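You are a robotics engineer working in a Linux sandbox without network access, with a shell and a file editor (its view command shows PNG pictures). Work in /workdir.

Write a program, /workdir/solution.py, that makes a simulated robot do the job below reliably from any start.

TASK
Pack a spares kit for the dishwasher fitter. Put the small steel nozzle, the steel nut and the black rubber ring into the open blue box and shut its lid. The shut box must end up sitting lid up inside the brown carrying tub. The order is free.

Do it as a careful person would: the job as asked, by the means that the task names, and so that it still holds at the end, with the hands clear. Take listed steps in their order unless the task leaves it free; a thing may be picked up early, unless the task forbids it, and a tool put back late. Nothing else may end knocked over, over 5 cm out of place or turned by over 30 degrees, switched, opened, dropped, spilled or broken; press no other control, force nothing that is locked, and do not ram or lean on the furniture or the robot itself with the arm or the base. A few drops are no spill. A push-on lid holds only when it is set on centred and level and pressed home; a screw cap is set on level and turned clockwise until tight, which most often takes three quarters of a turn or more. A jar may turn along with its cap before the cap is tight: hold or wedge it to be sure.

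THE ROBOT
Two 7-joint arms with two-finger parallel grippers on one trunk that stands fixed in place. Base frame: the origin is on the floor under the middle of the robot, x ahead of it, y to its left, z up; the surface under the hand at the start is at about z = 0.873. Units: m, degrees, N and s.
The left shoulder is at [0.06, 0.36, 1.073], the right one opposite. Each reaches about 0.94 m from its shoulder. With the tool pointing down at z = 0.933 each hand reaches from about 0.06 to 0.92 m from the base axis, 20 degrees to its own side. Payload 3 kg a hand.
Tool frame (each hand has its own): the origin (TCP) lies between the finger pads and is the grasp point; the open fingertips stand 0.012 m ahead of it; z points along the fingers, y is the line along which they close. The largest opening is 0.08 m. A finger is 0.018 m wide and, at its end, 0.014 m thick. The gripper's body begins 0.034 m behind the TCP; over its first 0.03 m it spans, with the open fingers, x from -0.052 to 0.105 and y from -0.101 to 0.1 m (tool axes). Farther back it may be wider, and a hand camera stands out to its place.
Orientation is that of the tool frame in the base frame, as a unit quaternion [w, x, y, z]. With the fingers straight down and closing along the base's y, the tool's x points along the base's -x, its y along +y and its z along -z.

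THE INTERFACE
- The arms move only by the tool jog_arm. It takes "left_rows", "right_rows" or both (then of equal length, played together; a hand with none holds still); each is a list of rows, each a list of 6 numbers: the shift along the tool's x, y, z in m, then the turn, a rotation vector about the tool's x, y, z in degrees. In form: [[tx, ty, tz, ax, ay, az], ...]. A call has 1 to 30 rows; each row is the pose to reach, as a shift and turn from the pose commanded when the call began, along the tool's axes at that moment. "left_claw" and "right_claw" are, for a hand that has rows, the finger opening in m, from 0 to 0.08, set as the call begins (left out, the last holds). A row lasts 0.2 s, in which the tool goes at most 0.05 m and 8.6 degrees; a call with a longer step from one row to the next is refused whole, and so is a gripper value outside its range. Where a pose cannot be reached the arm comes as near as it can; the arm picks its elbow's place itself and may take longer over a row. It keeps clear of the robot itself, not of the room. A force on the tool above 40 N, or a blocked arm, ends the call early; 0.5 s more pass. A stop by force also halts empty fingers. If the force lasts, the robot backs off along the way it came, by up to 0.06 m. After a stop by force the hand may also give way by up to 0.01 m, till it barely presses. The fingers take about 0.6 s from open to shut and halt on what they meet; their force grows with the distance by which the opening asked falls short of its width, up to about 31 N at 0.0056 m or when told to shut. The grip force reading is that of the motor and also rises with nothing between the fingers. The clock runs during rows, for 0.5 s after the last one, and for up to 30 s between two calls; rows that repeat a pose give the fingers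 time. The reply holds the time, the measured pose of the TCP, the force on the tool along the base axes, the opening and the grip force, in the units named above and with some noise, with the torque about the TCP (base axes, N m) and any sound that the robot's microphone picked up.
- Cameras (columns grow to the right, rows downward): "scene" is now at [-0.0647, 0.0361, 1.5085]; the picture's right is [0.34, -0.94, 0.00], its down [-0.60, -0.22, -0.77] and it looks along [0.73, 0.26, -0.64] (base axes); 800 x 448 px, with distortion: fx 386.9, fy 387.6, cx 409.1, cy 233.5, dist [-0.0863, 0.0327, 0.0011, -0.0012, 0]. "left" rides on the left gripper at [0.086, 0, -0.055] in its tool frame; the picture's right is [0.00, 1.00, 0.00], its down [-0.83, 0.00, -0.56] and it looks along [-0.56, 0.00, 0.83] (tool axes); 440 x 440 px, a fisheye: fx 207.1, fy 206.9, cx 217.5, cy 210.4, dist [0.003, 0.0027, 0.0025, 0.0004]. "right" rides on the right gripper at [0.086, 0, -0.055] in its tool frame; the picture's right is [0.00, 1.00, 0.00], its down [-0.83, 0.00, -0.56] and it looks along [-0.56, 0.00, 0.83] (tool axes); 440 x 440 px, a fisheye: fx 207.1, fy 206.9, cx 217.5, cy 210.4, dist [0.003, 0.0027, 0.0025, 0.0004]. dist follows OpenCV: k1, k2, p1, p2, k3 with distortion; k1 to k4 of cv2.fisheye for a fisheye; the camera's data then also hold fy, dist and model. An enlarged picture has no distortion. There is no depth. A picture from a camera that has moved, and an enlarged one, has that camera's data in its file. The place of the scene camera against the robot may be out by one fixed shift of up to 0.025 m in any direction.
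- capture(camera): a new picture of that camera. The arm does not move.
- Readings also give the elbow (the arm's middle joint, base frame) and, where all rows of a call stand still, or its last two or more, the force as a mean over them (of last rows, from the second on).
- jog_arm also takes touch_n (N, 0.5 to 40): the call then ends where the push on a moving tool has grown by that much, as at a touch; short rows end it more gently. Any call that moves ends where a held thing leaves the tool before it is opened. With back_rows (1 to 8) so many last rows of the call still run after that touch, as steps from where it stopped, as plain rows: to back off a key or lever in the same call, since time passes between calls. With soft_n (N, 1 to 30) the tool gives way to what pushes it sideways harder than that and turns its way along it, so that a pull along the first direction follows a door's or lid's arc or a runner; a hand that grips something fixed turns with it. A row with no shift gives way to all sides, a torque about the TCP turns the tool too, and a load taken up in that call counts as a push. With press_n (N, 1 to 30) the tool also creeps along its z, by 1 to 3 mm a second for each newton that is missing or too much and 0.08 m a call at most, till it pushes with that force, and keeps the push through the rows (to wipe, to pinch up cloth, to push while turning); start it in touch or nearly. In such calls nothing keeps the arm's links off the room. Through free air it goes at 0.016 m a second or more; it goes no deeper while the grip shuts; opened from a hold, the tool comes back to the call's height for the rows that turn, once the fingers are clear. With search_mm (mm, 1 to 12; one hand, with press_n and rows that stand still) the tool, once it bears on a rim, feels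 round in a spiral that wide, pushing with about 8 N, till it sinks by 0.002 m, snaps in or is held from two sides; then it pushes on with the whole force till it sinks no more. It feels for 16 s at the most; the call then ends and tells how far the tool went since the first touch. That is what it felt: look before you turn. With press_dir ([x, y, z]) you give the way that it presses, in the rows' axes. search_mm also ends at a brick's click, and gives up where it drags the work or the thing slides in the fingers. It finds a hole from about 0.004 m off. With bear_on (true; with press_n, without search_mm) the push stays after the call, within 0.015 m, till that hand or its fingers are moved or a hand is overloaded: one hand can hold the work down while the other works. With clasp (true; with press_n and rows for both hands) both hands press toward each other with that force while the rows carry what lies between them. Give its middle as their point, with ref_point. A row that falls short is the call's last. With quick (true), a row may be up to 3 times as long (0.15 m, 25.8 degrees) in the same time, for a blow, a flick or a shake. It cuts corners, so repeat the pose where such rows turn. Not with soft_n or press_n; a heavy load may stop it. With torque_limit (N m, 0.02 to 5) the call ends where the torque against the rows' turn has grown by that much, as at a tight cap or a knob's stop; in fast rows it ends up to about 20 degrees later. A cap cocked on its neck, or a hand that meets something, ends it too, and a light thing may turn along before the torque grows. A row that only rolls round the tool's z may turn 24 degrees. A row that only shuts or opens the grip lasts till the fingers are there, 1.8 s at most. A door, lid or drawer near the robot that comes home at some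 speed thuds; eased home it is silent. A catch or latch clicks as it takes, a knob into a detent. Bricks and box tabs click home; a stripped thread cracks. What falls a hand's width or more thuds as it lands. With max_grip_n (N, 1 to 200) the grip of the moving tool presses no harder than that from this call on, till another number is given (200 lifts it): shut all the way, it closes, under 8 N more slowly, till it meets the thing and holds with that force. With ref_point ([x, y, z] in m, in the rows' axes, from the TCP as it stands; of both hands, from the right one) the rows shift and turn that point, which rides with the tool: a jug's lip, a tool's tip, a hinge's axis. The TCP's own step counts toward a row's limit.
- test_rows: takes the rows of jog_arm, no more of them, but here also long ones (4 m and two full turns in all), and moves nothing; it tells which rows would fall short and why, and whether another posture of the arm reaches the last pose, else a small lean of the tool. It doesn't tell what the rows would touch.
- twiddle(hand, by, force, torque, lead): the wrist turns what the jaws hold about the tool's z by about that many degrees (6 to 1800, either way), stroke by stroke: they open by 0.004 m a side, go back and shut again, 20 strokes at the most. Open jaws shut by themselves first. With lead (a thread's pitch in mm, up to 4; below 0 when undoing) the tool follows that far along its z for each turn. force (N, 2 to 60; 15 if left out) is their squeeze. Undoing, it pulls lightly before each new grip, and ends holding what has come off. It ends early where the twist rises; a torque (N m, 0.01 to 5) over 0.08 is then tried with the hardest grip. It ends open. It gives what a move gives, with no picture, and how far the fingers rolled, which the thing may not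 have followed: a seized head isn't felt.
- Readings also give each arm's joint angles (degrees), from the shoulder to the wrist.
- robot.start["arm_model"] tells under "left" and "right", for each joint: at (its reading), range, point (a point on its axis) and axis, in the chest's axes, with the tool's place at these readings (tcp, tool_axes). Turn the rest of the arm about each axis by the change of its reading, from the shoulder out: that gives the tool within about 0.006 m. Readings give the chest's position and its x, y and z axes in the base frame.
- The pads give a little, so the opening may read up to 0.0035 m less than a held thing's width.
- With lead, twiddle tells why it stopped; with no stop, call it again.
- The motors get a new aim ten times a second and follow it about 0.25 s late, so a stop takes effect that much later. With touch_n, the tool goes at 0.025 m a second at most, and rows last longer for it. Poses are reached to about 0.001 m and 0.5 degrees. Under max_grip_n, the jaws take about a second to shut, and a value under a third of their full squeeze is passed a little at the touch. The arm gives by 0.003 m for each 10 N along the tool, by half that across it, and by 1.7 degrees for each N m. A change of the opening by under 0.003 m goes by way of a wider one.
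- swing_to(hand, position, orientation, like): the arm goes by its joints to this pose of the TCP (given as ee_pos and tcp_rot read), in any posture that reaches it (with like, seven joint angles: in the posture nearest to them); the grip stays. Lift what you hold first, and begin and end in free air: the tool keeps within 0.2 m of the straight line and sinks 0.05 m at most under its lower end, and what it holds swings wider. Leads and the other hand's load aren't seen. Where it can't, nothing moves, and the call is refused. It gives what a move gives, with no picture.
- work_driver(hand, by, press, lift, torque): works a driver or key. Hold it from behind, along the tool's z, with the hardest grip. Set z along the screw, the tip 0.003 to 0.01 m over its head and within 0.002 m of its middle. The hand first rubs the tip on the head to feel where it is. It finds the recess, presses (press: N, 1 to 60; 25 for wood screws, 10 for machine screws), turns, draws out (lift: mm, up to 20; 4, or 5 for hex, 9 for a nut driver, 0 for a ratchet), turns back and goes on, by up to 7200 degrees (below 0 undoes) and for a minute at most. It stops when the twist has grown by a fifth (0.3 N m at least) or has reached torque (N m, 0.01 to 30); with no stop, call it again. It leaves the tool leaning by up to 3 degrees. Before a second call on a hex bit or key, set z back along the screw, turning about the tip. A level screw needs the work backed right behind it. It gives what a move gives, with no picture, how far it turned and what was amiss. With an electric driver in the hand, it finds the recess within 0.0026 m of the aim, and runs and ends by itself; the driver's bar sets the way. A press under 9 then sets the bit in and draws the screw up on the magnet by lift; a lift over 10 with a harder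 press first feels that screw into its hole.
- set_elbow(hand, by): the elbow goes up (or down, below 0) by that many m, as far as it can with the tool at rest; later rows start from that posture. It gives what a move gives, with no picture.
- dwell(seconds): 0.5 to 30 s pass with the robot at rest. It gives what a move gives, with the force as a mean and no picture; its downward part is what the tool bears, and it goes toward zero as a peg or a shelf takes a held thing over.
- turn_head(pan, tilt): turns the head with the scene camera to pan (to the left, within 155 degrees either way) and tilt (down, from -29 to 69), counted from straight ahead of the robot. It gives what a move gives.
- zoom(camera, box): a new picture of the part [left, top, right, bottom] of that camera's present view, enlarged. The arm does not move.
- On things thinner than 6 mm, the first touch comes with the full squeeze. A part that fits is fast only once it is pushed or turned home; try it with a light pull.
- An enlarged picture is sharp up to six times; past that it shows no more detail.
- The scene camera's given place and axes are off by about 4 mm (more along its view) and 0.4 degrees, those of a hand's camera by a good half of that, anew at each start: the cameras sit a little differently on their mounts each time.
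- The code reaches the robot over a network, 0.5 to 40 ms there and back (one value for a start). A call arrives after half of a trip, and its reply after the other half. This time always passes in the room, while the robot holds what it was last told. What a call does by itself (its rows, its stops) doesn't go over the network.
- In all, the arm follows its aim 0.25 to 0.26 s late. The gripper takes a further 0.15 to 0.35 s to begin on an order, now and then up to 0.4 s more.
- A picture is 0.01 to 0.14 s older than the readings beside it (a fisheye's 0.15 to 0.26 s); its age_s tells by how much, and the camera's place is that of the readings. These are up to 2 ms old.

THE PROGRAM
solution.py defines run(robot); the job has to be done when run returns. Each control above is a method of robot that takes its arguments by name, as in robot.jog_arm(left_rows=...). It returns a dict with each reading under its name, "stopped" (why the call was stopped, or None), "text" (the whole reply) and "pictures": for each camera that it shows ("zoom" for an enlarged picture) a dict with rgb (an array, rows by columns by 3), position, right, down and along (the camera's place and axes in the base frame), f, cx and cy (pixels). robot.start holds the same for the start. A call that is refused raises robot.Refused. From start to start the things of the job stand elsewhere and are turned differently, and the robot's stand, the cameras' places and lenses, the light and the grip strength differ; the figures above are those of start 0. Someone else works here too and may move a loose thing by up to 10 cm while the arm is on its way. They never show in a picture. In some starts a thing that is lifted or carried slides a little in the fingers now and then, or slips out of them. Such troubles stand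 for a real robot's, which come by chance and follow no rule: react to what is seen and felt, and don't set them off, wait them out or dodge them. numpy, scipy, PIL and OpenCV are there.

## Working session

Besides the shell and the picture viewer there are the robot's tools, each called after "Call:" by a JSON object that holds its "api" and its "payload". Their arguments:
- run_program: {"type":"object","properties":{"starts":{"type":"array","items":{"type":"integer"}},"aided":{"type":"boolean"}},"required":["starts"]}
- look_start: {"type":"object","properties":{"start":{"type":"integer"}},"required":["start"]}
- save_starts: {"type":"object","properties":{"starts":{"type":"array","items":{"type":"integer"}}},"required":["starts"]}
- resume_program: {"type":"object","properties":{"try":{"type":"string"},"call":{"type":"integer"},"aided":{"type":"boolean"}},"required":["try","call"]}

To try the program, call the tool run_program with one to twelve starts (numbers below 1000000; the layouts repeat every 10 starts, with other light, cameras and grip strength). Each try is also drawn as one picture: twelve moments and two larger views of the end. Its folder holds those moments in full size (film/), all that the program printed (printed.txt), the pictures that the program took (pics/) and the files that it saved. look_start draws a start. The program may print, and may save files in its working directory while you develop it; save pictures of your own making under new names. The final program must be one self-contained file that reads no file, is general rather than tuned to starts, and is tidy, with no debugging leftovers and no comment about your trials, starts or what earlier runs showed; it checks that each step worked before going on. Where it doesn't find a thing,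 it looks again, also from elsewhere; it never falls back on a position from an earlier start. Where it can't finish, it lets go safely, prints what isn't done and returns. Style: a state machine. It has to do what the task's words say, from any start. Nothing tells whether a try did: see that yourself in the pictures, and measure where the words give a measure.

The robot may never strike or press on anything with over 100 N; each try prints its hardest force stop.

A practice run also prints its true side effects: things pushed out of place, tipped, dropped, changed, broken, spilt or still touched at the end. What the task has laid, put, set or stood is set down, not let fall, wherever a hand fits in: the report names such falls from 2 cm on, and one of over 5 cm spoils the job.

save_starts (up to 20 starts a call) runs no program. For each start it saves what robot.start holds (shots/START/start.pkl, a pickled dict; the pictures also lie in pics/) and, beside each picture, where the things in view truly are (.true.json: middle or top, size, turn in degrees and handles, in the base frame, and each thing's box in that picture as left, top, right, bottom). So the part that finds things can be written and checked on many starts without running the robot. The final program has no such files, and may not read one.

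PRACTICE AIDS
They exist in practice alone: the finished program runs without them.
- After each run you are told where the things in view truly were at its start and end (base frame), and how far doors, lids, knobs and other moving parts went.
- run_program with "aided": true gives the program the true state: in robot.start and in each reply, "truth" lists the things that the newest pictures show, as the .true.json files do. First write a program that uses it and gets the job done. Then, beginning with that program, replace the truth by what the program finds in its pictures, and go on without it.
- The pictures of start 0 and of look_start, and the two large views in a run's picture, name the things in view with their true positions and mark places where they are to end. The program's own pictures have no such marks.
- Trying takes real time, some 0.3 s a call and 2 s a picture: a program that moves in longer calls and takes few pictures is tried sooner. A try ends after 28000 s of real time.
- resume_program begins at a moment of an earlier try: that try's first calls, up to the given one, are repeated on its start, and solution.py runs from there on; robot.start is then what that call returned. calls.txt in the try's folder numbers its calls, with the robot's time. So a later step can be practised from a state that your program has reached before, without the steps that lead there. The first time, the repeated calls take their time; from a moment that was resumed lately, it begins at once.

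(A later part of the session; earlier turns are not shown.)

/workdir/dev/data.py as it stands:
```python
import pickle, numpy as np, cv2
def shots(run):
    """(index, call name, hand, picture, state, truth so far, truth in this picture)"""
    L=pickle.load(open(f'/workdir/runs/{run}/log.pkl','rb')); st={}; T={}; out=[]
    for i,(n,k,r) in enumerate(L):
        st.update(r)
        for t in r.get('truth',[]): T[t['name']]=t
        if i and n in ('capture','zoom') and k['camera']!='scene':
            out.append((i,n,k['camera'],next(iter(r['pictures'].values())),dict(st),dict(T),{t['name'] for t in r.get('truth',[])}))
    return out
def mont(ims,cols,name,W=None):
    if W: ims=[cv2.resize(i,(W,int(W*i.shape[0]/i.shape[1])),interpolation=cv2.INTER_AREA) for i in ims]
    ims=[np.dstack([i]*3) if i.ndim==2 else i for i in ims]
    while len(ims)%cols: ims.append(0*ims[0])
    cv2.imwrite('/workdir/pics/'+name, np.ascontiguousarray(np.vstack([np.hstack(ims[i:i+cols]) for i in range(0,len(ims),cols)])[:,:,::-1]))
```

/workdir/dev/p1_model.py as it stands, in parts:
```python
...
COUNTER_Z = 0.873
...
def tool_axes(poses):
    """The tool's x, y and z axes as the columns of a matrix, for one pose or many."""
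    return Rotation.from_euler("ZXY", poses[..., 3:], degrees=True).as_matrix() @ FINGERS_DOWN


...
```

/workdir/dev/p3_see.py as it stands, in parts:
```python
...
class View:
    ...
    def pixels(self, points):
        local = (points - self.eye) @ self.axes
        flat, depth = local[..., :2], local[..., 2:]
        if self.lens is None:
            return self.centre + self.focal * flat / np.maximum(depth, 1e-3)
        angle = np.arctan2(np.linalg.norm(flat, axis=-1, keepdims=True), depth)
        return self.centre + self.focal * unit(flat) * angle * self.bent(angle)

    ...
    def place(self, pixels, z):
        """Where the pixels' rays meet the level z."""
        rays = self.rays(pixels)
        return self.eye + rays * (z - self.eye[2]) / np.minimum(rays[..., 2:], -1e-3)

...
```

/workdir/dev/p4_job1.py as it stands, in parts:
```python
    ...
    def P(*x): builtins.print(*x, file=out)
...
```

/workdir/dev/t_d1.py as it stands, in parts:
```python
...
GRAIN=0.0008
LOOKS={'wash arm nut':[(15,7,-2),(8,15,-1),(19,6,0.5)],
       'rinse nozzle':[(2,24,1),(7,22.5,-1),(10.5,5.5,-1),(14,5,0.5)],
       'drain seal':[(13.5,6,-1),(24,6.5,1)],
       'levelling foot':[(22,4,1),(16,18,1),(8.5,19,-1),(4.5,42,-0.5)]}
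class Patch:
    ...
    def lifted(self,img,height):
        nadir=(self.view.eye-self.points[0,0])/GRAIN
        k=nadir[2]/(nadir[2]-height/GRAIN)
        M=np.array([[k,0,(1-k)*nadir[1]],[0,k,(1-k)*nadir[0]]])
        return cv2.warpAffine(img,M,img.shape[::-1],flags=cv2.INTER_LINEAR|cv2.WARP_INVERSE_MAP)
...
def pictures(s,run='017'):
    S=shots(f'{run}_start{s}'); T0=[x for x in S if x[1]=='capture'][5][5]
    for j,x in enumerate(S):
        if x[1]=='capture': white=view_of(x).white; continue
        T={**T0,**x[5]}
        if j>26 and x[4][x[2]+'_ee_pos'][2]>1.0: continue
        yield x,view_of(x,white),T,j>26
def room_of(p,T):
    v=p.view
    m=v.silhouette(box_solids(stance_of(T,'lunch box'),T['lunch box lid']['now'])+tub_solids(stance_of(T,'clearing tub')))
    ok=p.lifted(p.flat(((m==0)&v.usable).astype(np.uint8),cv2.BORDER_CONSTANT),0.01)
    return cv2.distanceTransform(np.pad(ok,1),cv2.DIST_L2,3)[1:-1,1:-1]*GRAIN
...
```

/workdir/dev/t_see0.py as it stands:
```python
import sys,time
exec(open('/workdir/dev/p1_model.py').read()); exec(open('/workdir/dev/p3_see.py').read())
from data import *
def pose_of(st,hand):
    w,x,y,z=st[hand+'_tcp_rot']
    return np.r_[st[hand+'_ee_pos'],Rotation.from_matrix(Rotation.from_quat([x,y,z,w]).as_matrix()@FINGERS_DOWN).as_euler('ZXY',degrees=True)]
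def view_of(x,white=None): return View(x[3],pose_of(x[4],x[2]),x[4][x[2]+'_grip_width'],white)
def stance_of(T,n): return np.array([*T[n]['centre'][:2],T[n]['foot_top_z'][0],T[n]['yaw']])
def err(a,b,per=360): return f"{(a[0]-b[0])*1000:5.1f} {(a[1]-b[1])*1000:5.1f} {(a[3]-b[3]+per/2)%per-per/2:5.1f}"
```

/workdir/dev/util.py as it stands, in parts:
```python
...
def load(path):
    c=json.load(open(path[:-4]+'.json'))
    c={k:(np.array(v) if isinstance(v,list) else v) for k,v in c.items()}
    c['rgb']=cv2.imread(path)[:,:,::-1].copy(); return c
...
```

```bash
cd /workdir/dev; cat > t_d2.py <<'E'
exec(open('/workdir/dev/t_see0.py').read())
O=pickle.load(open('/tmp/o20.pkl','rb'))+pickle.load(open('/tmp/o25.pkl','rb'))
for s in range(20,30):
    S={x[0]:x for x in shots(f'017_start{s}')}
    row=[]
    for o in O:
        if o[0]==s and o[3]=='true' and o[4]:
            x=S[o[1]]; A=tool_axes(pose_of(x[4],x[2])); e=np.r_[o[10],0]@A*1000
            row.append(f"{x[2][0]} {o[2].split()[-1]:6s} tx {e[0]:5.1f} ty {e[1]:5.1f} p{pose_of(x[4],x[2])[5]:4.0f}")
    print(s,' | '.join(row))
E
python t_d2.py; cd ..; python - <<'E'
import sys; sys.path.insert(0,'/workdir/dev')
from data import *
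ims=[]
for s in (20,21,23,26):
    S=shots(f'017_start{s}')
    z=[x for j,x in enumerate(S) if j>26 and x[1]=='zoom' and x[4][x[2]+'_ee_pos'][2]<1.0]
    ims+=[x[3]['rgb'] for x in z[:3]]
    z=[x for j,x in enumerate(S) if j>26 and x[1]=='zoom' and x[4][x[2]+'_ee_pos'][2]>1.0]
    ims+=[x[3]['rgb'] for x in z[-2:]]
mont(ims,5,'m.png',300)
E
```

```text
20 l seal   tx   5.8 ty   0.6 p  -0 | l nut    tx   2.5 ty   0.1 p   0 | l nozzle tx   2.1 ty   0.8 p  -0
21 r seal   tx   0.8 ty  -2.2 p   0 | r seal   tx   0.7 ty  -1.6 p  -0 | r nut    tx  -2.3 ty  -1.4 p   0 | r nozzle tx  -2.0 ty  -1.4 p  -0
22 r seal   tx   4.1 ty  -2.3 p   0 | r nut    tx   1.4 ty  -2.3 p  -0 | l nozzle tx   0.3 ty   2.0 p   0
23 r seal   tx   2.7 ty   3.5 p  -0 | l nut    tx   1.4 ty   1.3 p  -0 | l nozzle tx   0.9 ty   1.2 p   0
24 r seal   tx   5.3 ty  -1.5 p  -0 | r nozzle tx   0.5 ty  -0.4 p -12 | r nut    tx   0.9 ty  -0.5 p  -0
25 r seal   tx   6.4 ty   1.4 p   0 | r nut    tx   2.7 ty   2.2 p  -0 | r nozzle tx   3.1 ty   0.7 p  -0
26 r seal   tx   5.9 ty   0.2 p   0 | r nozzle tx   2.7 ty   0.5 p  -0 | l nut    tx   1.6 ty  -0.4 p   0
27 r seal   tx   0.4 ty   2.0 p  -0 | r nut    tx  -2.9 ty   1.6 p  -0 | r nozzle tx  -2.7 ty   0.6 p   0
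28 r seal   tx   5.1 ty   2.8 p  -0 | r nut    tx   1.7 ty   3.8 p  -0 | r nozzle tx   1.5 ty   3.8 p  -0
29 r seal   tx   4.8 ty   2.9 p  -0 | r nozzle tx  -1.4 ty   2.0 p -24 | r nut    tx   0.9 ty   3.1 p   0
```

View /workdir/pics/m.png

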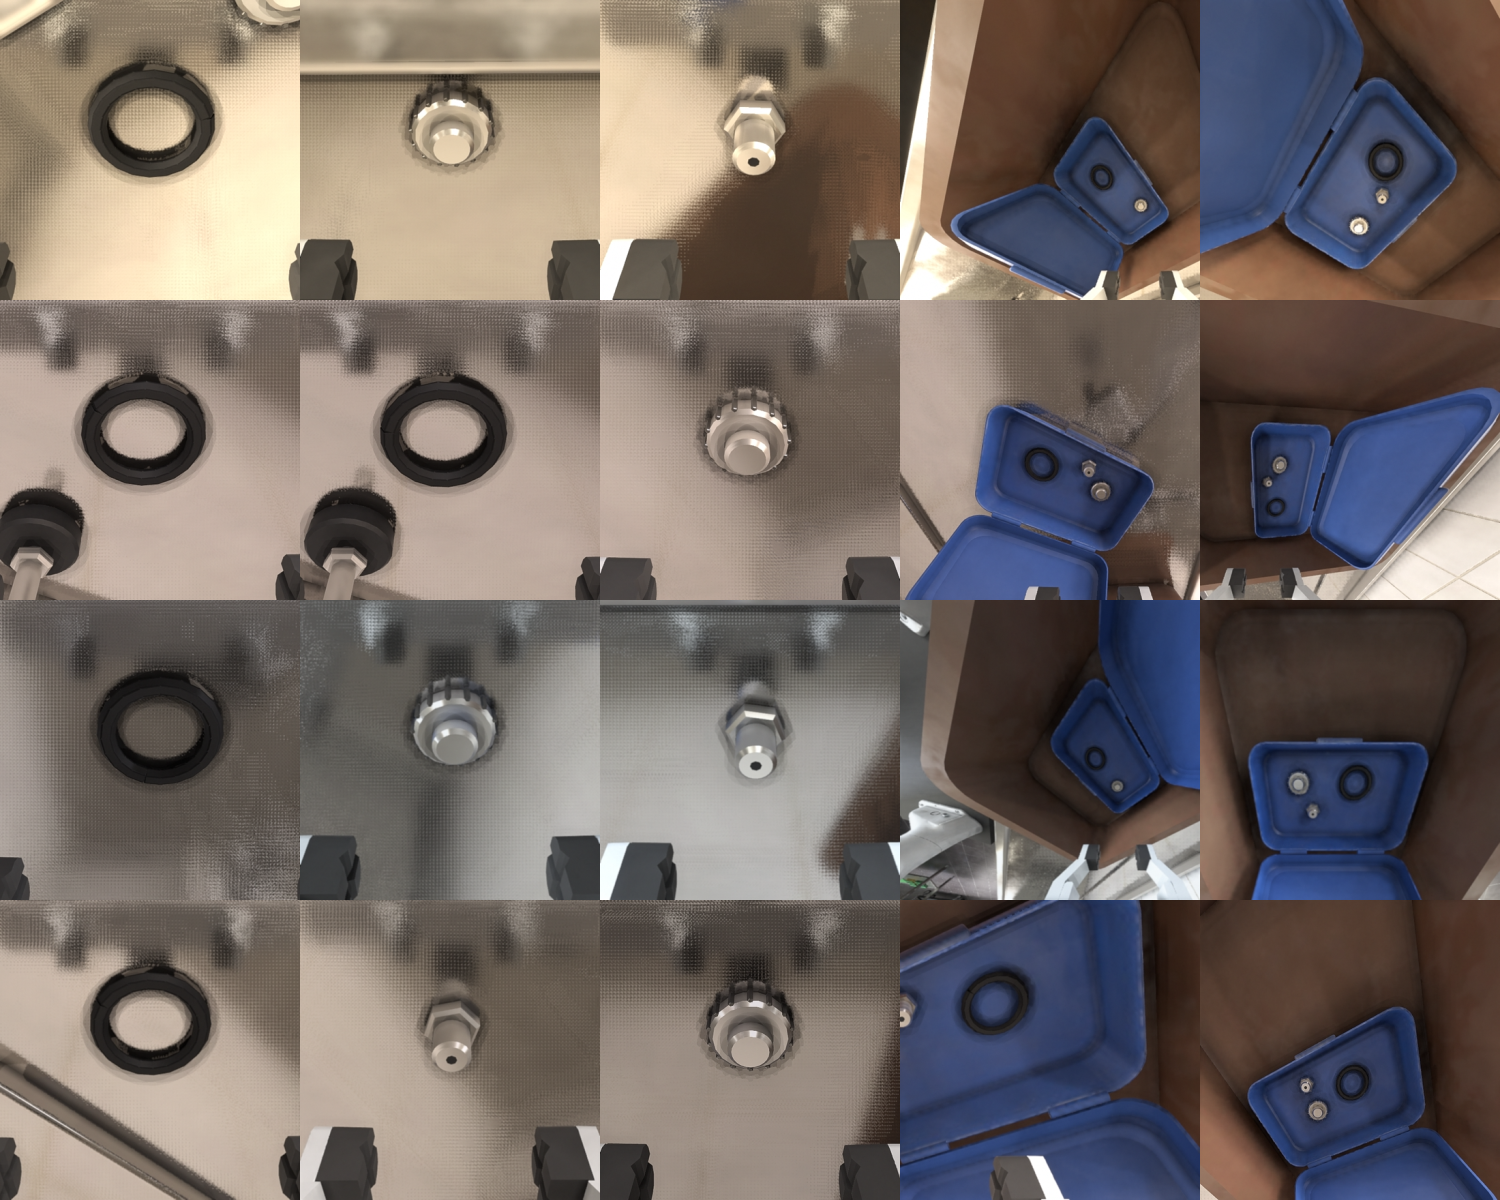

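```bash
cd /workdir/dev; cat > t_lip.py <<'E'
exec(open('/workdir/dev/t_see0.py').read())
lips=[0.395,0.40,0.435,0.345,0.375,0.385,0.385,0.39,0.395,0.34]
ims=[]
for s in range(20,30):
    S=shots(f'017_start{s}'); caps=[x for x in S if x[1]=='capture']
    V=[view_of(caps[k]) for k in (1,2,3,4)]
    xs=np.arange(0.22,1.0,0.002)
    row=[]; P=[]
    for v in V:
        G=np.stack([*np.meshgrid(xs,v.eye[1]+np.arange(-0.15,0.15,0.004),indexing='ij')],-1); G=np.dstack([G,np.full(G.shape[:2],0.886)])
        m=v.pixels(G).astype(np.float32)
        g=cv2.remap(v.grey,m,None,cv2.INTER_LINEAR); ok=cv2.remap((v.usable&(v.blue<0.2)&(v.brown<0.5)).astype(np.uint8),m,None,cv2.INTER_NEAREST)>0
        row.append((np.clip(g*ok,0,1.3)*190).T[::2]); P.append(np.where(ok,np.gradient(np.log(g+0.03),axis=0),np.nan))
    p=np.nan_to_num(np.nanmedian(np.hstack(P),axis=1))
    im=cv2.resize(np.vstack(row[1::2]).astype(np.uint8),None,fx=4,fy=1.5,interpolation=cv2.INTER_LINEAR); im=np.dstack([im]*3).copy()
    cv2.polylines(im,[np.column_stack([np.arange(len(xs))*4+2,57-p*200]).astype(np.int32)],False,(255,0,0),1)
    u=int((lips[s-20]-0.22)/0.002*4); cv2.line(im,(u,0),(u,20),(0,255,0),2); im[-2:]=(0,0,255)
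    ims.append(im)
mont(ims,1,'m.png')
E
python t_lip.py 2>/dev/null
```

```text
(no output)
```

View /workdir/pics/m.png

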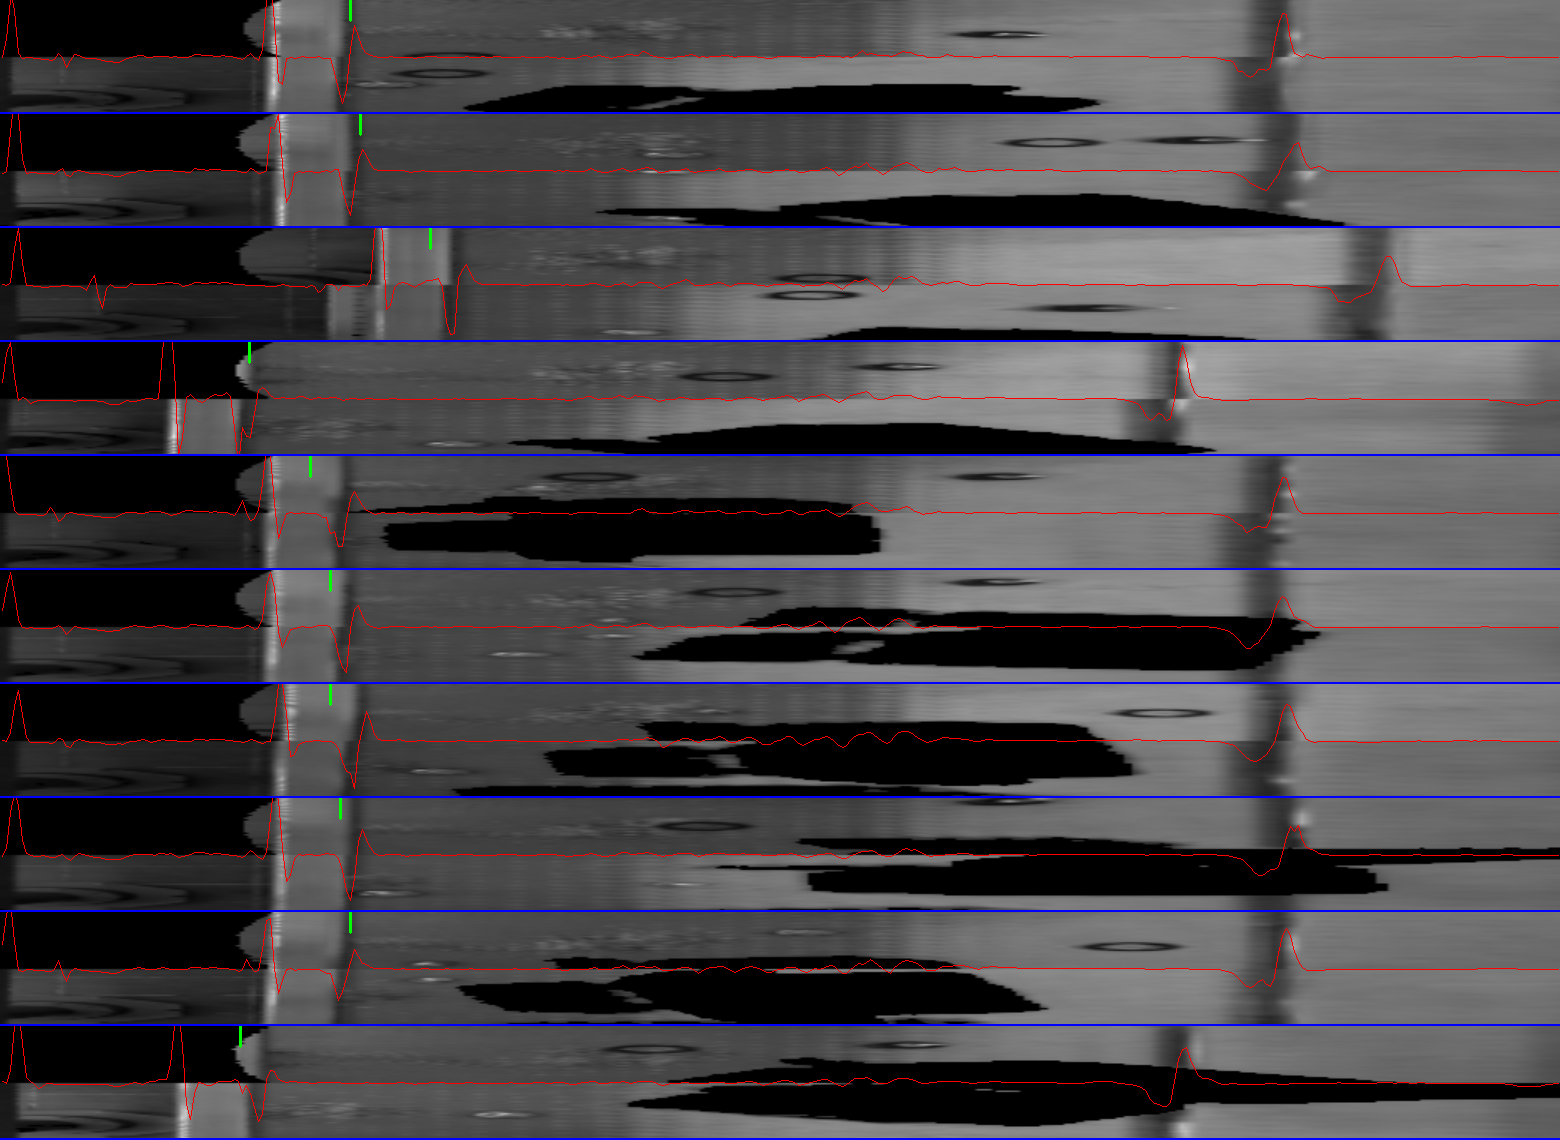

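```bash
cd /workdir/dev; cat > t_d3.py <<'E'
exec(open('/workdir/dev/t_d1.py').read().split("if __name__")[0])
cv2.setNumThreads(1)
lips=[0.39,0.395,0.445,0.34,0.39,0.39,0.395,0.395,0.39,0.345]
def odd(p,blur,g0,sig):
    gx,gy=np.gradient(cv2.GaussianBlur(np.log(p.grey+0.03),(0,0),blur/GRAIN/1000),1000*GRAIN)
    z=(gx+1j*gy); m=np.abs(z); e=m*m/(m*m+g0*g0); d=z*z/(m*m+g0*g0)
    B=lambda a: cv2.GaussianBlur(a.astype(np.float32),(0,0),sig/GRAIN/1000)
    return p.lifted(B(e)-np.hypot(B(d.real),B(d.imag)),0.01)
VAR=[(0.7,0.1,6),(1.2,0.05,6),(1.2,0.1,6),(1.2,0.1,8),(1.8,0.06,7)]
out=[]
for s in range(int(sys.argv[1]),int(sys.argv[2])):
    for x,v,T,hover in pictures(s):
        c=v.place(np.array([219.5,219.5]),COUNTER_Z)
        if not hover:
            if v.focal[0]<300: continue
            c=np.r_[np.clip(c[:2],v.eye[:2]-0.15,v.eye[:2]+0.15),COUNTER_Z]
        p=Patch(v,c,0.07 if hover else 0.16); G=p.points; room=room_of(p,T)
        ang=np.degrees(np.arctan2(np.linalg.norm(G[...,:2]-v.eye[:2],axis=-1),v.eye[2]-COUNTER_Z))
        D={n_:np.linalg.norm(G[...,:2]-T[n_]['centre'][:2],axis=-1) for n_ in LOOKS}
        for k,var in enumerate(VAR):
            sc=odd(p,*var); ok=(room>0.014)&(G[...,0]>lips[s-20]+0.012)&(G[...,0]<lips[s-20]+0.45)&(ang<42)
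            for i in zip(*np.nonzero((sc==ndimage.maximum_filter(sc,41))&ok&(sc>0.03))):
                other=[m for m in LOOKS if D[m][i]<0.04]
                out.append((k,s,x[0],other[0] if other else 'bg',hover,sc[i],D[other[0]][i] if other else 0,G[i]))
pickle.dump(out,open(f'/tmp/p{sys.argv[1]}.pkl','wb'))
E
export OMP_NUM_THREADS=1 OPENBLAS_NUM_THREADS=1; time (python t_d3.py 20 25 & python t_d3.py 25 30; wait)
python - <<'E'
import pickle,numpy as np
O=pickle.load(open('/tmp/p20.pkl','rb'))+pickle.load(open('/tmp/p25.pkl','rb'))
for k in range(5):
  for hv in (False,True):
    r=[]
    for n in ('rinse nozzle','wash arm nut','drain seal'):
        best={}
        for o in O:
            if o[0]==k and o[4]==hv and o[3]==n and o[5]>best.get(o[1:3],(0,))[0]: best[o[1:3]]=(o[5],o[6])
        a=np.array(list(best.values())); r.append(f"{n.split()[-1]} {np.sort(a[:,0])[:3].round(2)} med {np.median(a[:,0]):.2f} err {np.median(a[:,1])*1000:.0f}/{a[:,1].max()*1000:.0f}")
    b=sorted([o[5] for o in O if o[0]==k and o[4]==hv and o[3]=='bg'])[::-1]
    print(k,hv,' | '.join(r),'| bg',np.round(b[:5],2))
E
```

```text
0 False nozzle [0.06 0.3  0.33] med 0.36 err 9/33 | nut [0.18 0.24 0.27] med 0.30 err 9/22 | seal [0.18 0.18 0.18] med 0.22 err 9/30 | bg [0.38 0.36 0.34 0.33 0.33]
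0 True nozzle [0.34 0.35 0.36] med 0.42 err 11/17 | nut [0.31 0.35 0.36] med 0.41 err 21/23 | seal [0.19 0.19 0.21] med 0.26 err 28/39 | bg [0.3  0.3  0.29 0.26 0.25]
1 False nozzle [0.34 0.5  0.51] med 0.54 err 9/34 | nut [0.4  0.4  0.41] med 0.43 err 8/21 | seal [0.21 0.28 0.28] med 0.36 err 7/24 | bg [0.53 0.52 0.51 0.51 0.5 ]
1 True nozzle [0.46 0.46 0.54] med 0.59 err 9/18 | nut [0.44 0.47 0.51] med 0.53 err 23/27 | seal [0.29 0.29 0.33] med 0.45 err 27/39 | bg [0.52 0.51 0.49 0.46 0.45]
2 False nozzle [0.13 0.26 0.27] med 0.31 err 10/34 | nut [0.19 0.2  0.22] med 0.24 err 7/21 | seal [0.17 0.17 0.18] med 0.21 err 9/30 | bg [0.34 0.34 0.3  0.3  0.29]
2 True nozzle [0.29 0.29 0.3 ] med 0.32 err 11/17 | nut [0.23 0.27 0.28] med 0.31 err 18/25 | seal [0.2  0.2  0.22] med 0.26 err 13/39 | bg [0.29 0.28 0.27 0.24 0.24]
3 False nozzle [0.19 0.22 0.22] med 0.27 err 10/18 | nut [0.21 0.23 0.24] med 0.25 err 8/17 | seal [0.24 0.24 0.24] med 0.30 err 8/15 | bg [0.26 0.26 0.23 0.23 0.23]
3 True nozzle [0.26 0.29 0.3 ] med 0.31 err 8/17 | nut [0.27 0.3  0.31] med 0.34 err 9/12 | seal [0.28 0.29 0.29] med 0.31 err 10/11 | bg [0.23 0.2  0.19 0.18]
4 False nozzle [0.26 0.28 0.32] med 0.37 err 12/19 | nut [0.29 0.3  0.3 ] med 0.34 err 7/16 | seal [0.31 0.33 0.33] med 0.37 err 7/15 | bg [0.42 0.41 0.39 0.38 0.38]
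4 True nozzle [0.34 0.34 0.37] med 0.39 err 9/34 | nut [0.3  0.35 0.35] med 0.38 err 6/27 | seal [0.34 0.36 0.37] med 0.39 err 11/31 | bg [0.4  0.39 0.38 0.38 0.35]
real	0m41.184s
user	1m11.089s
sys	0m7.781s
```

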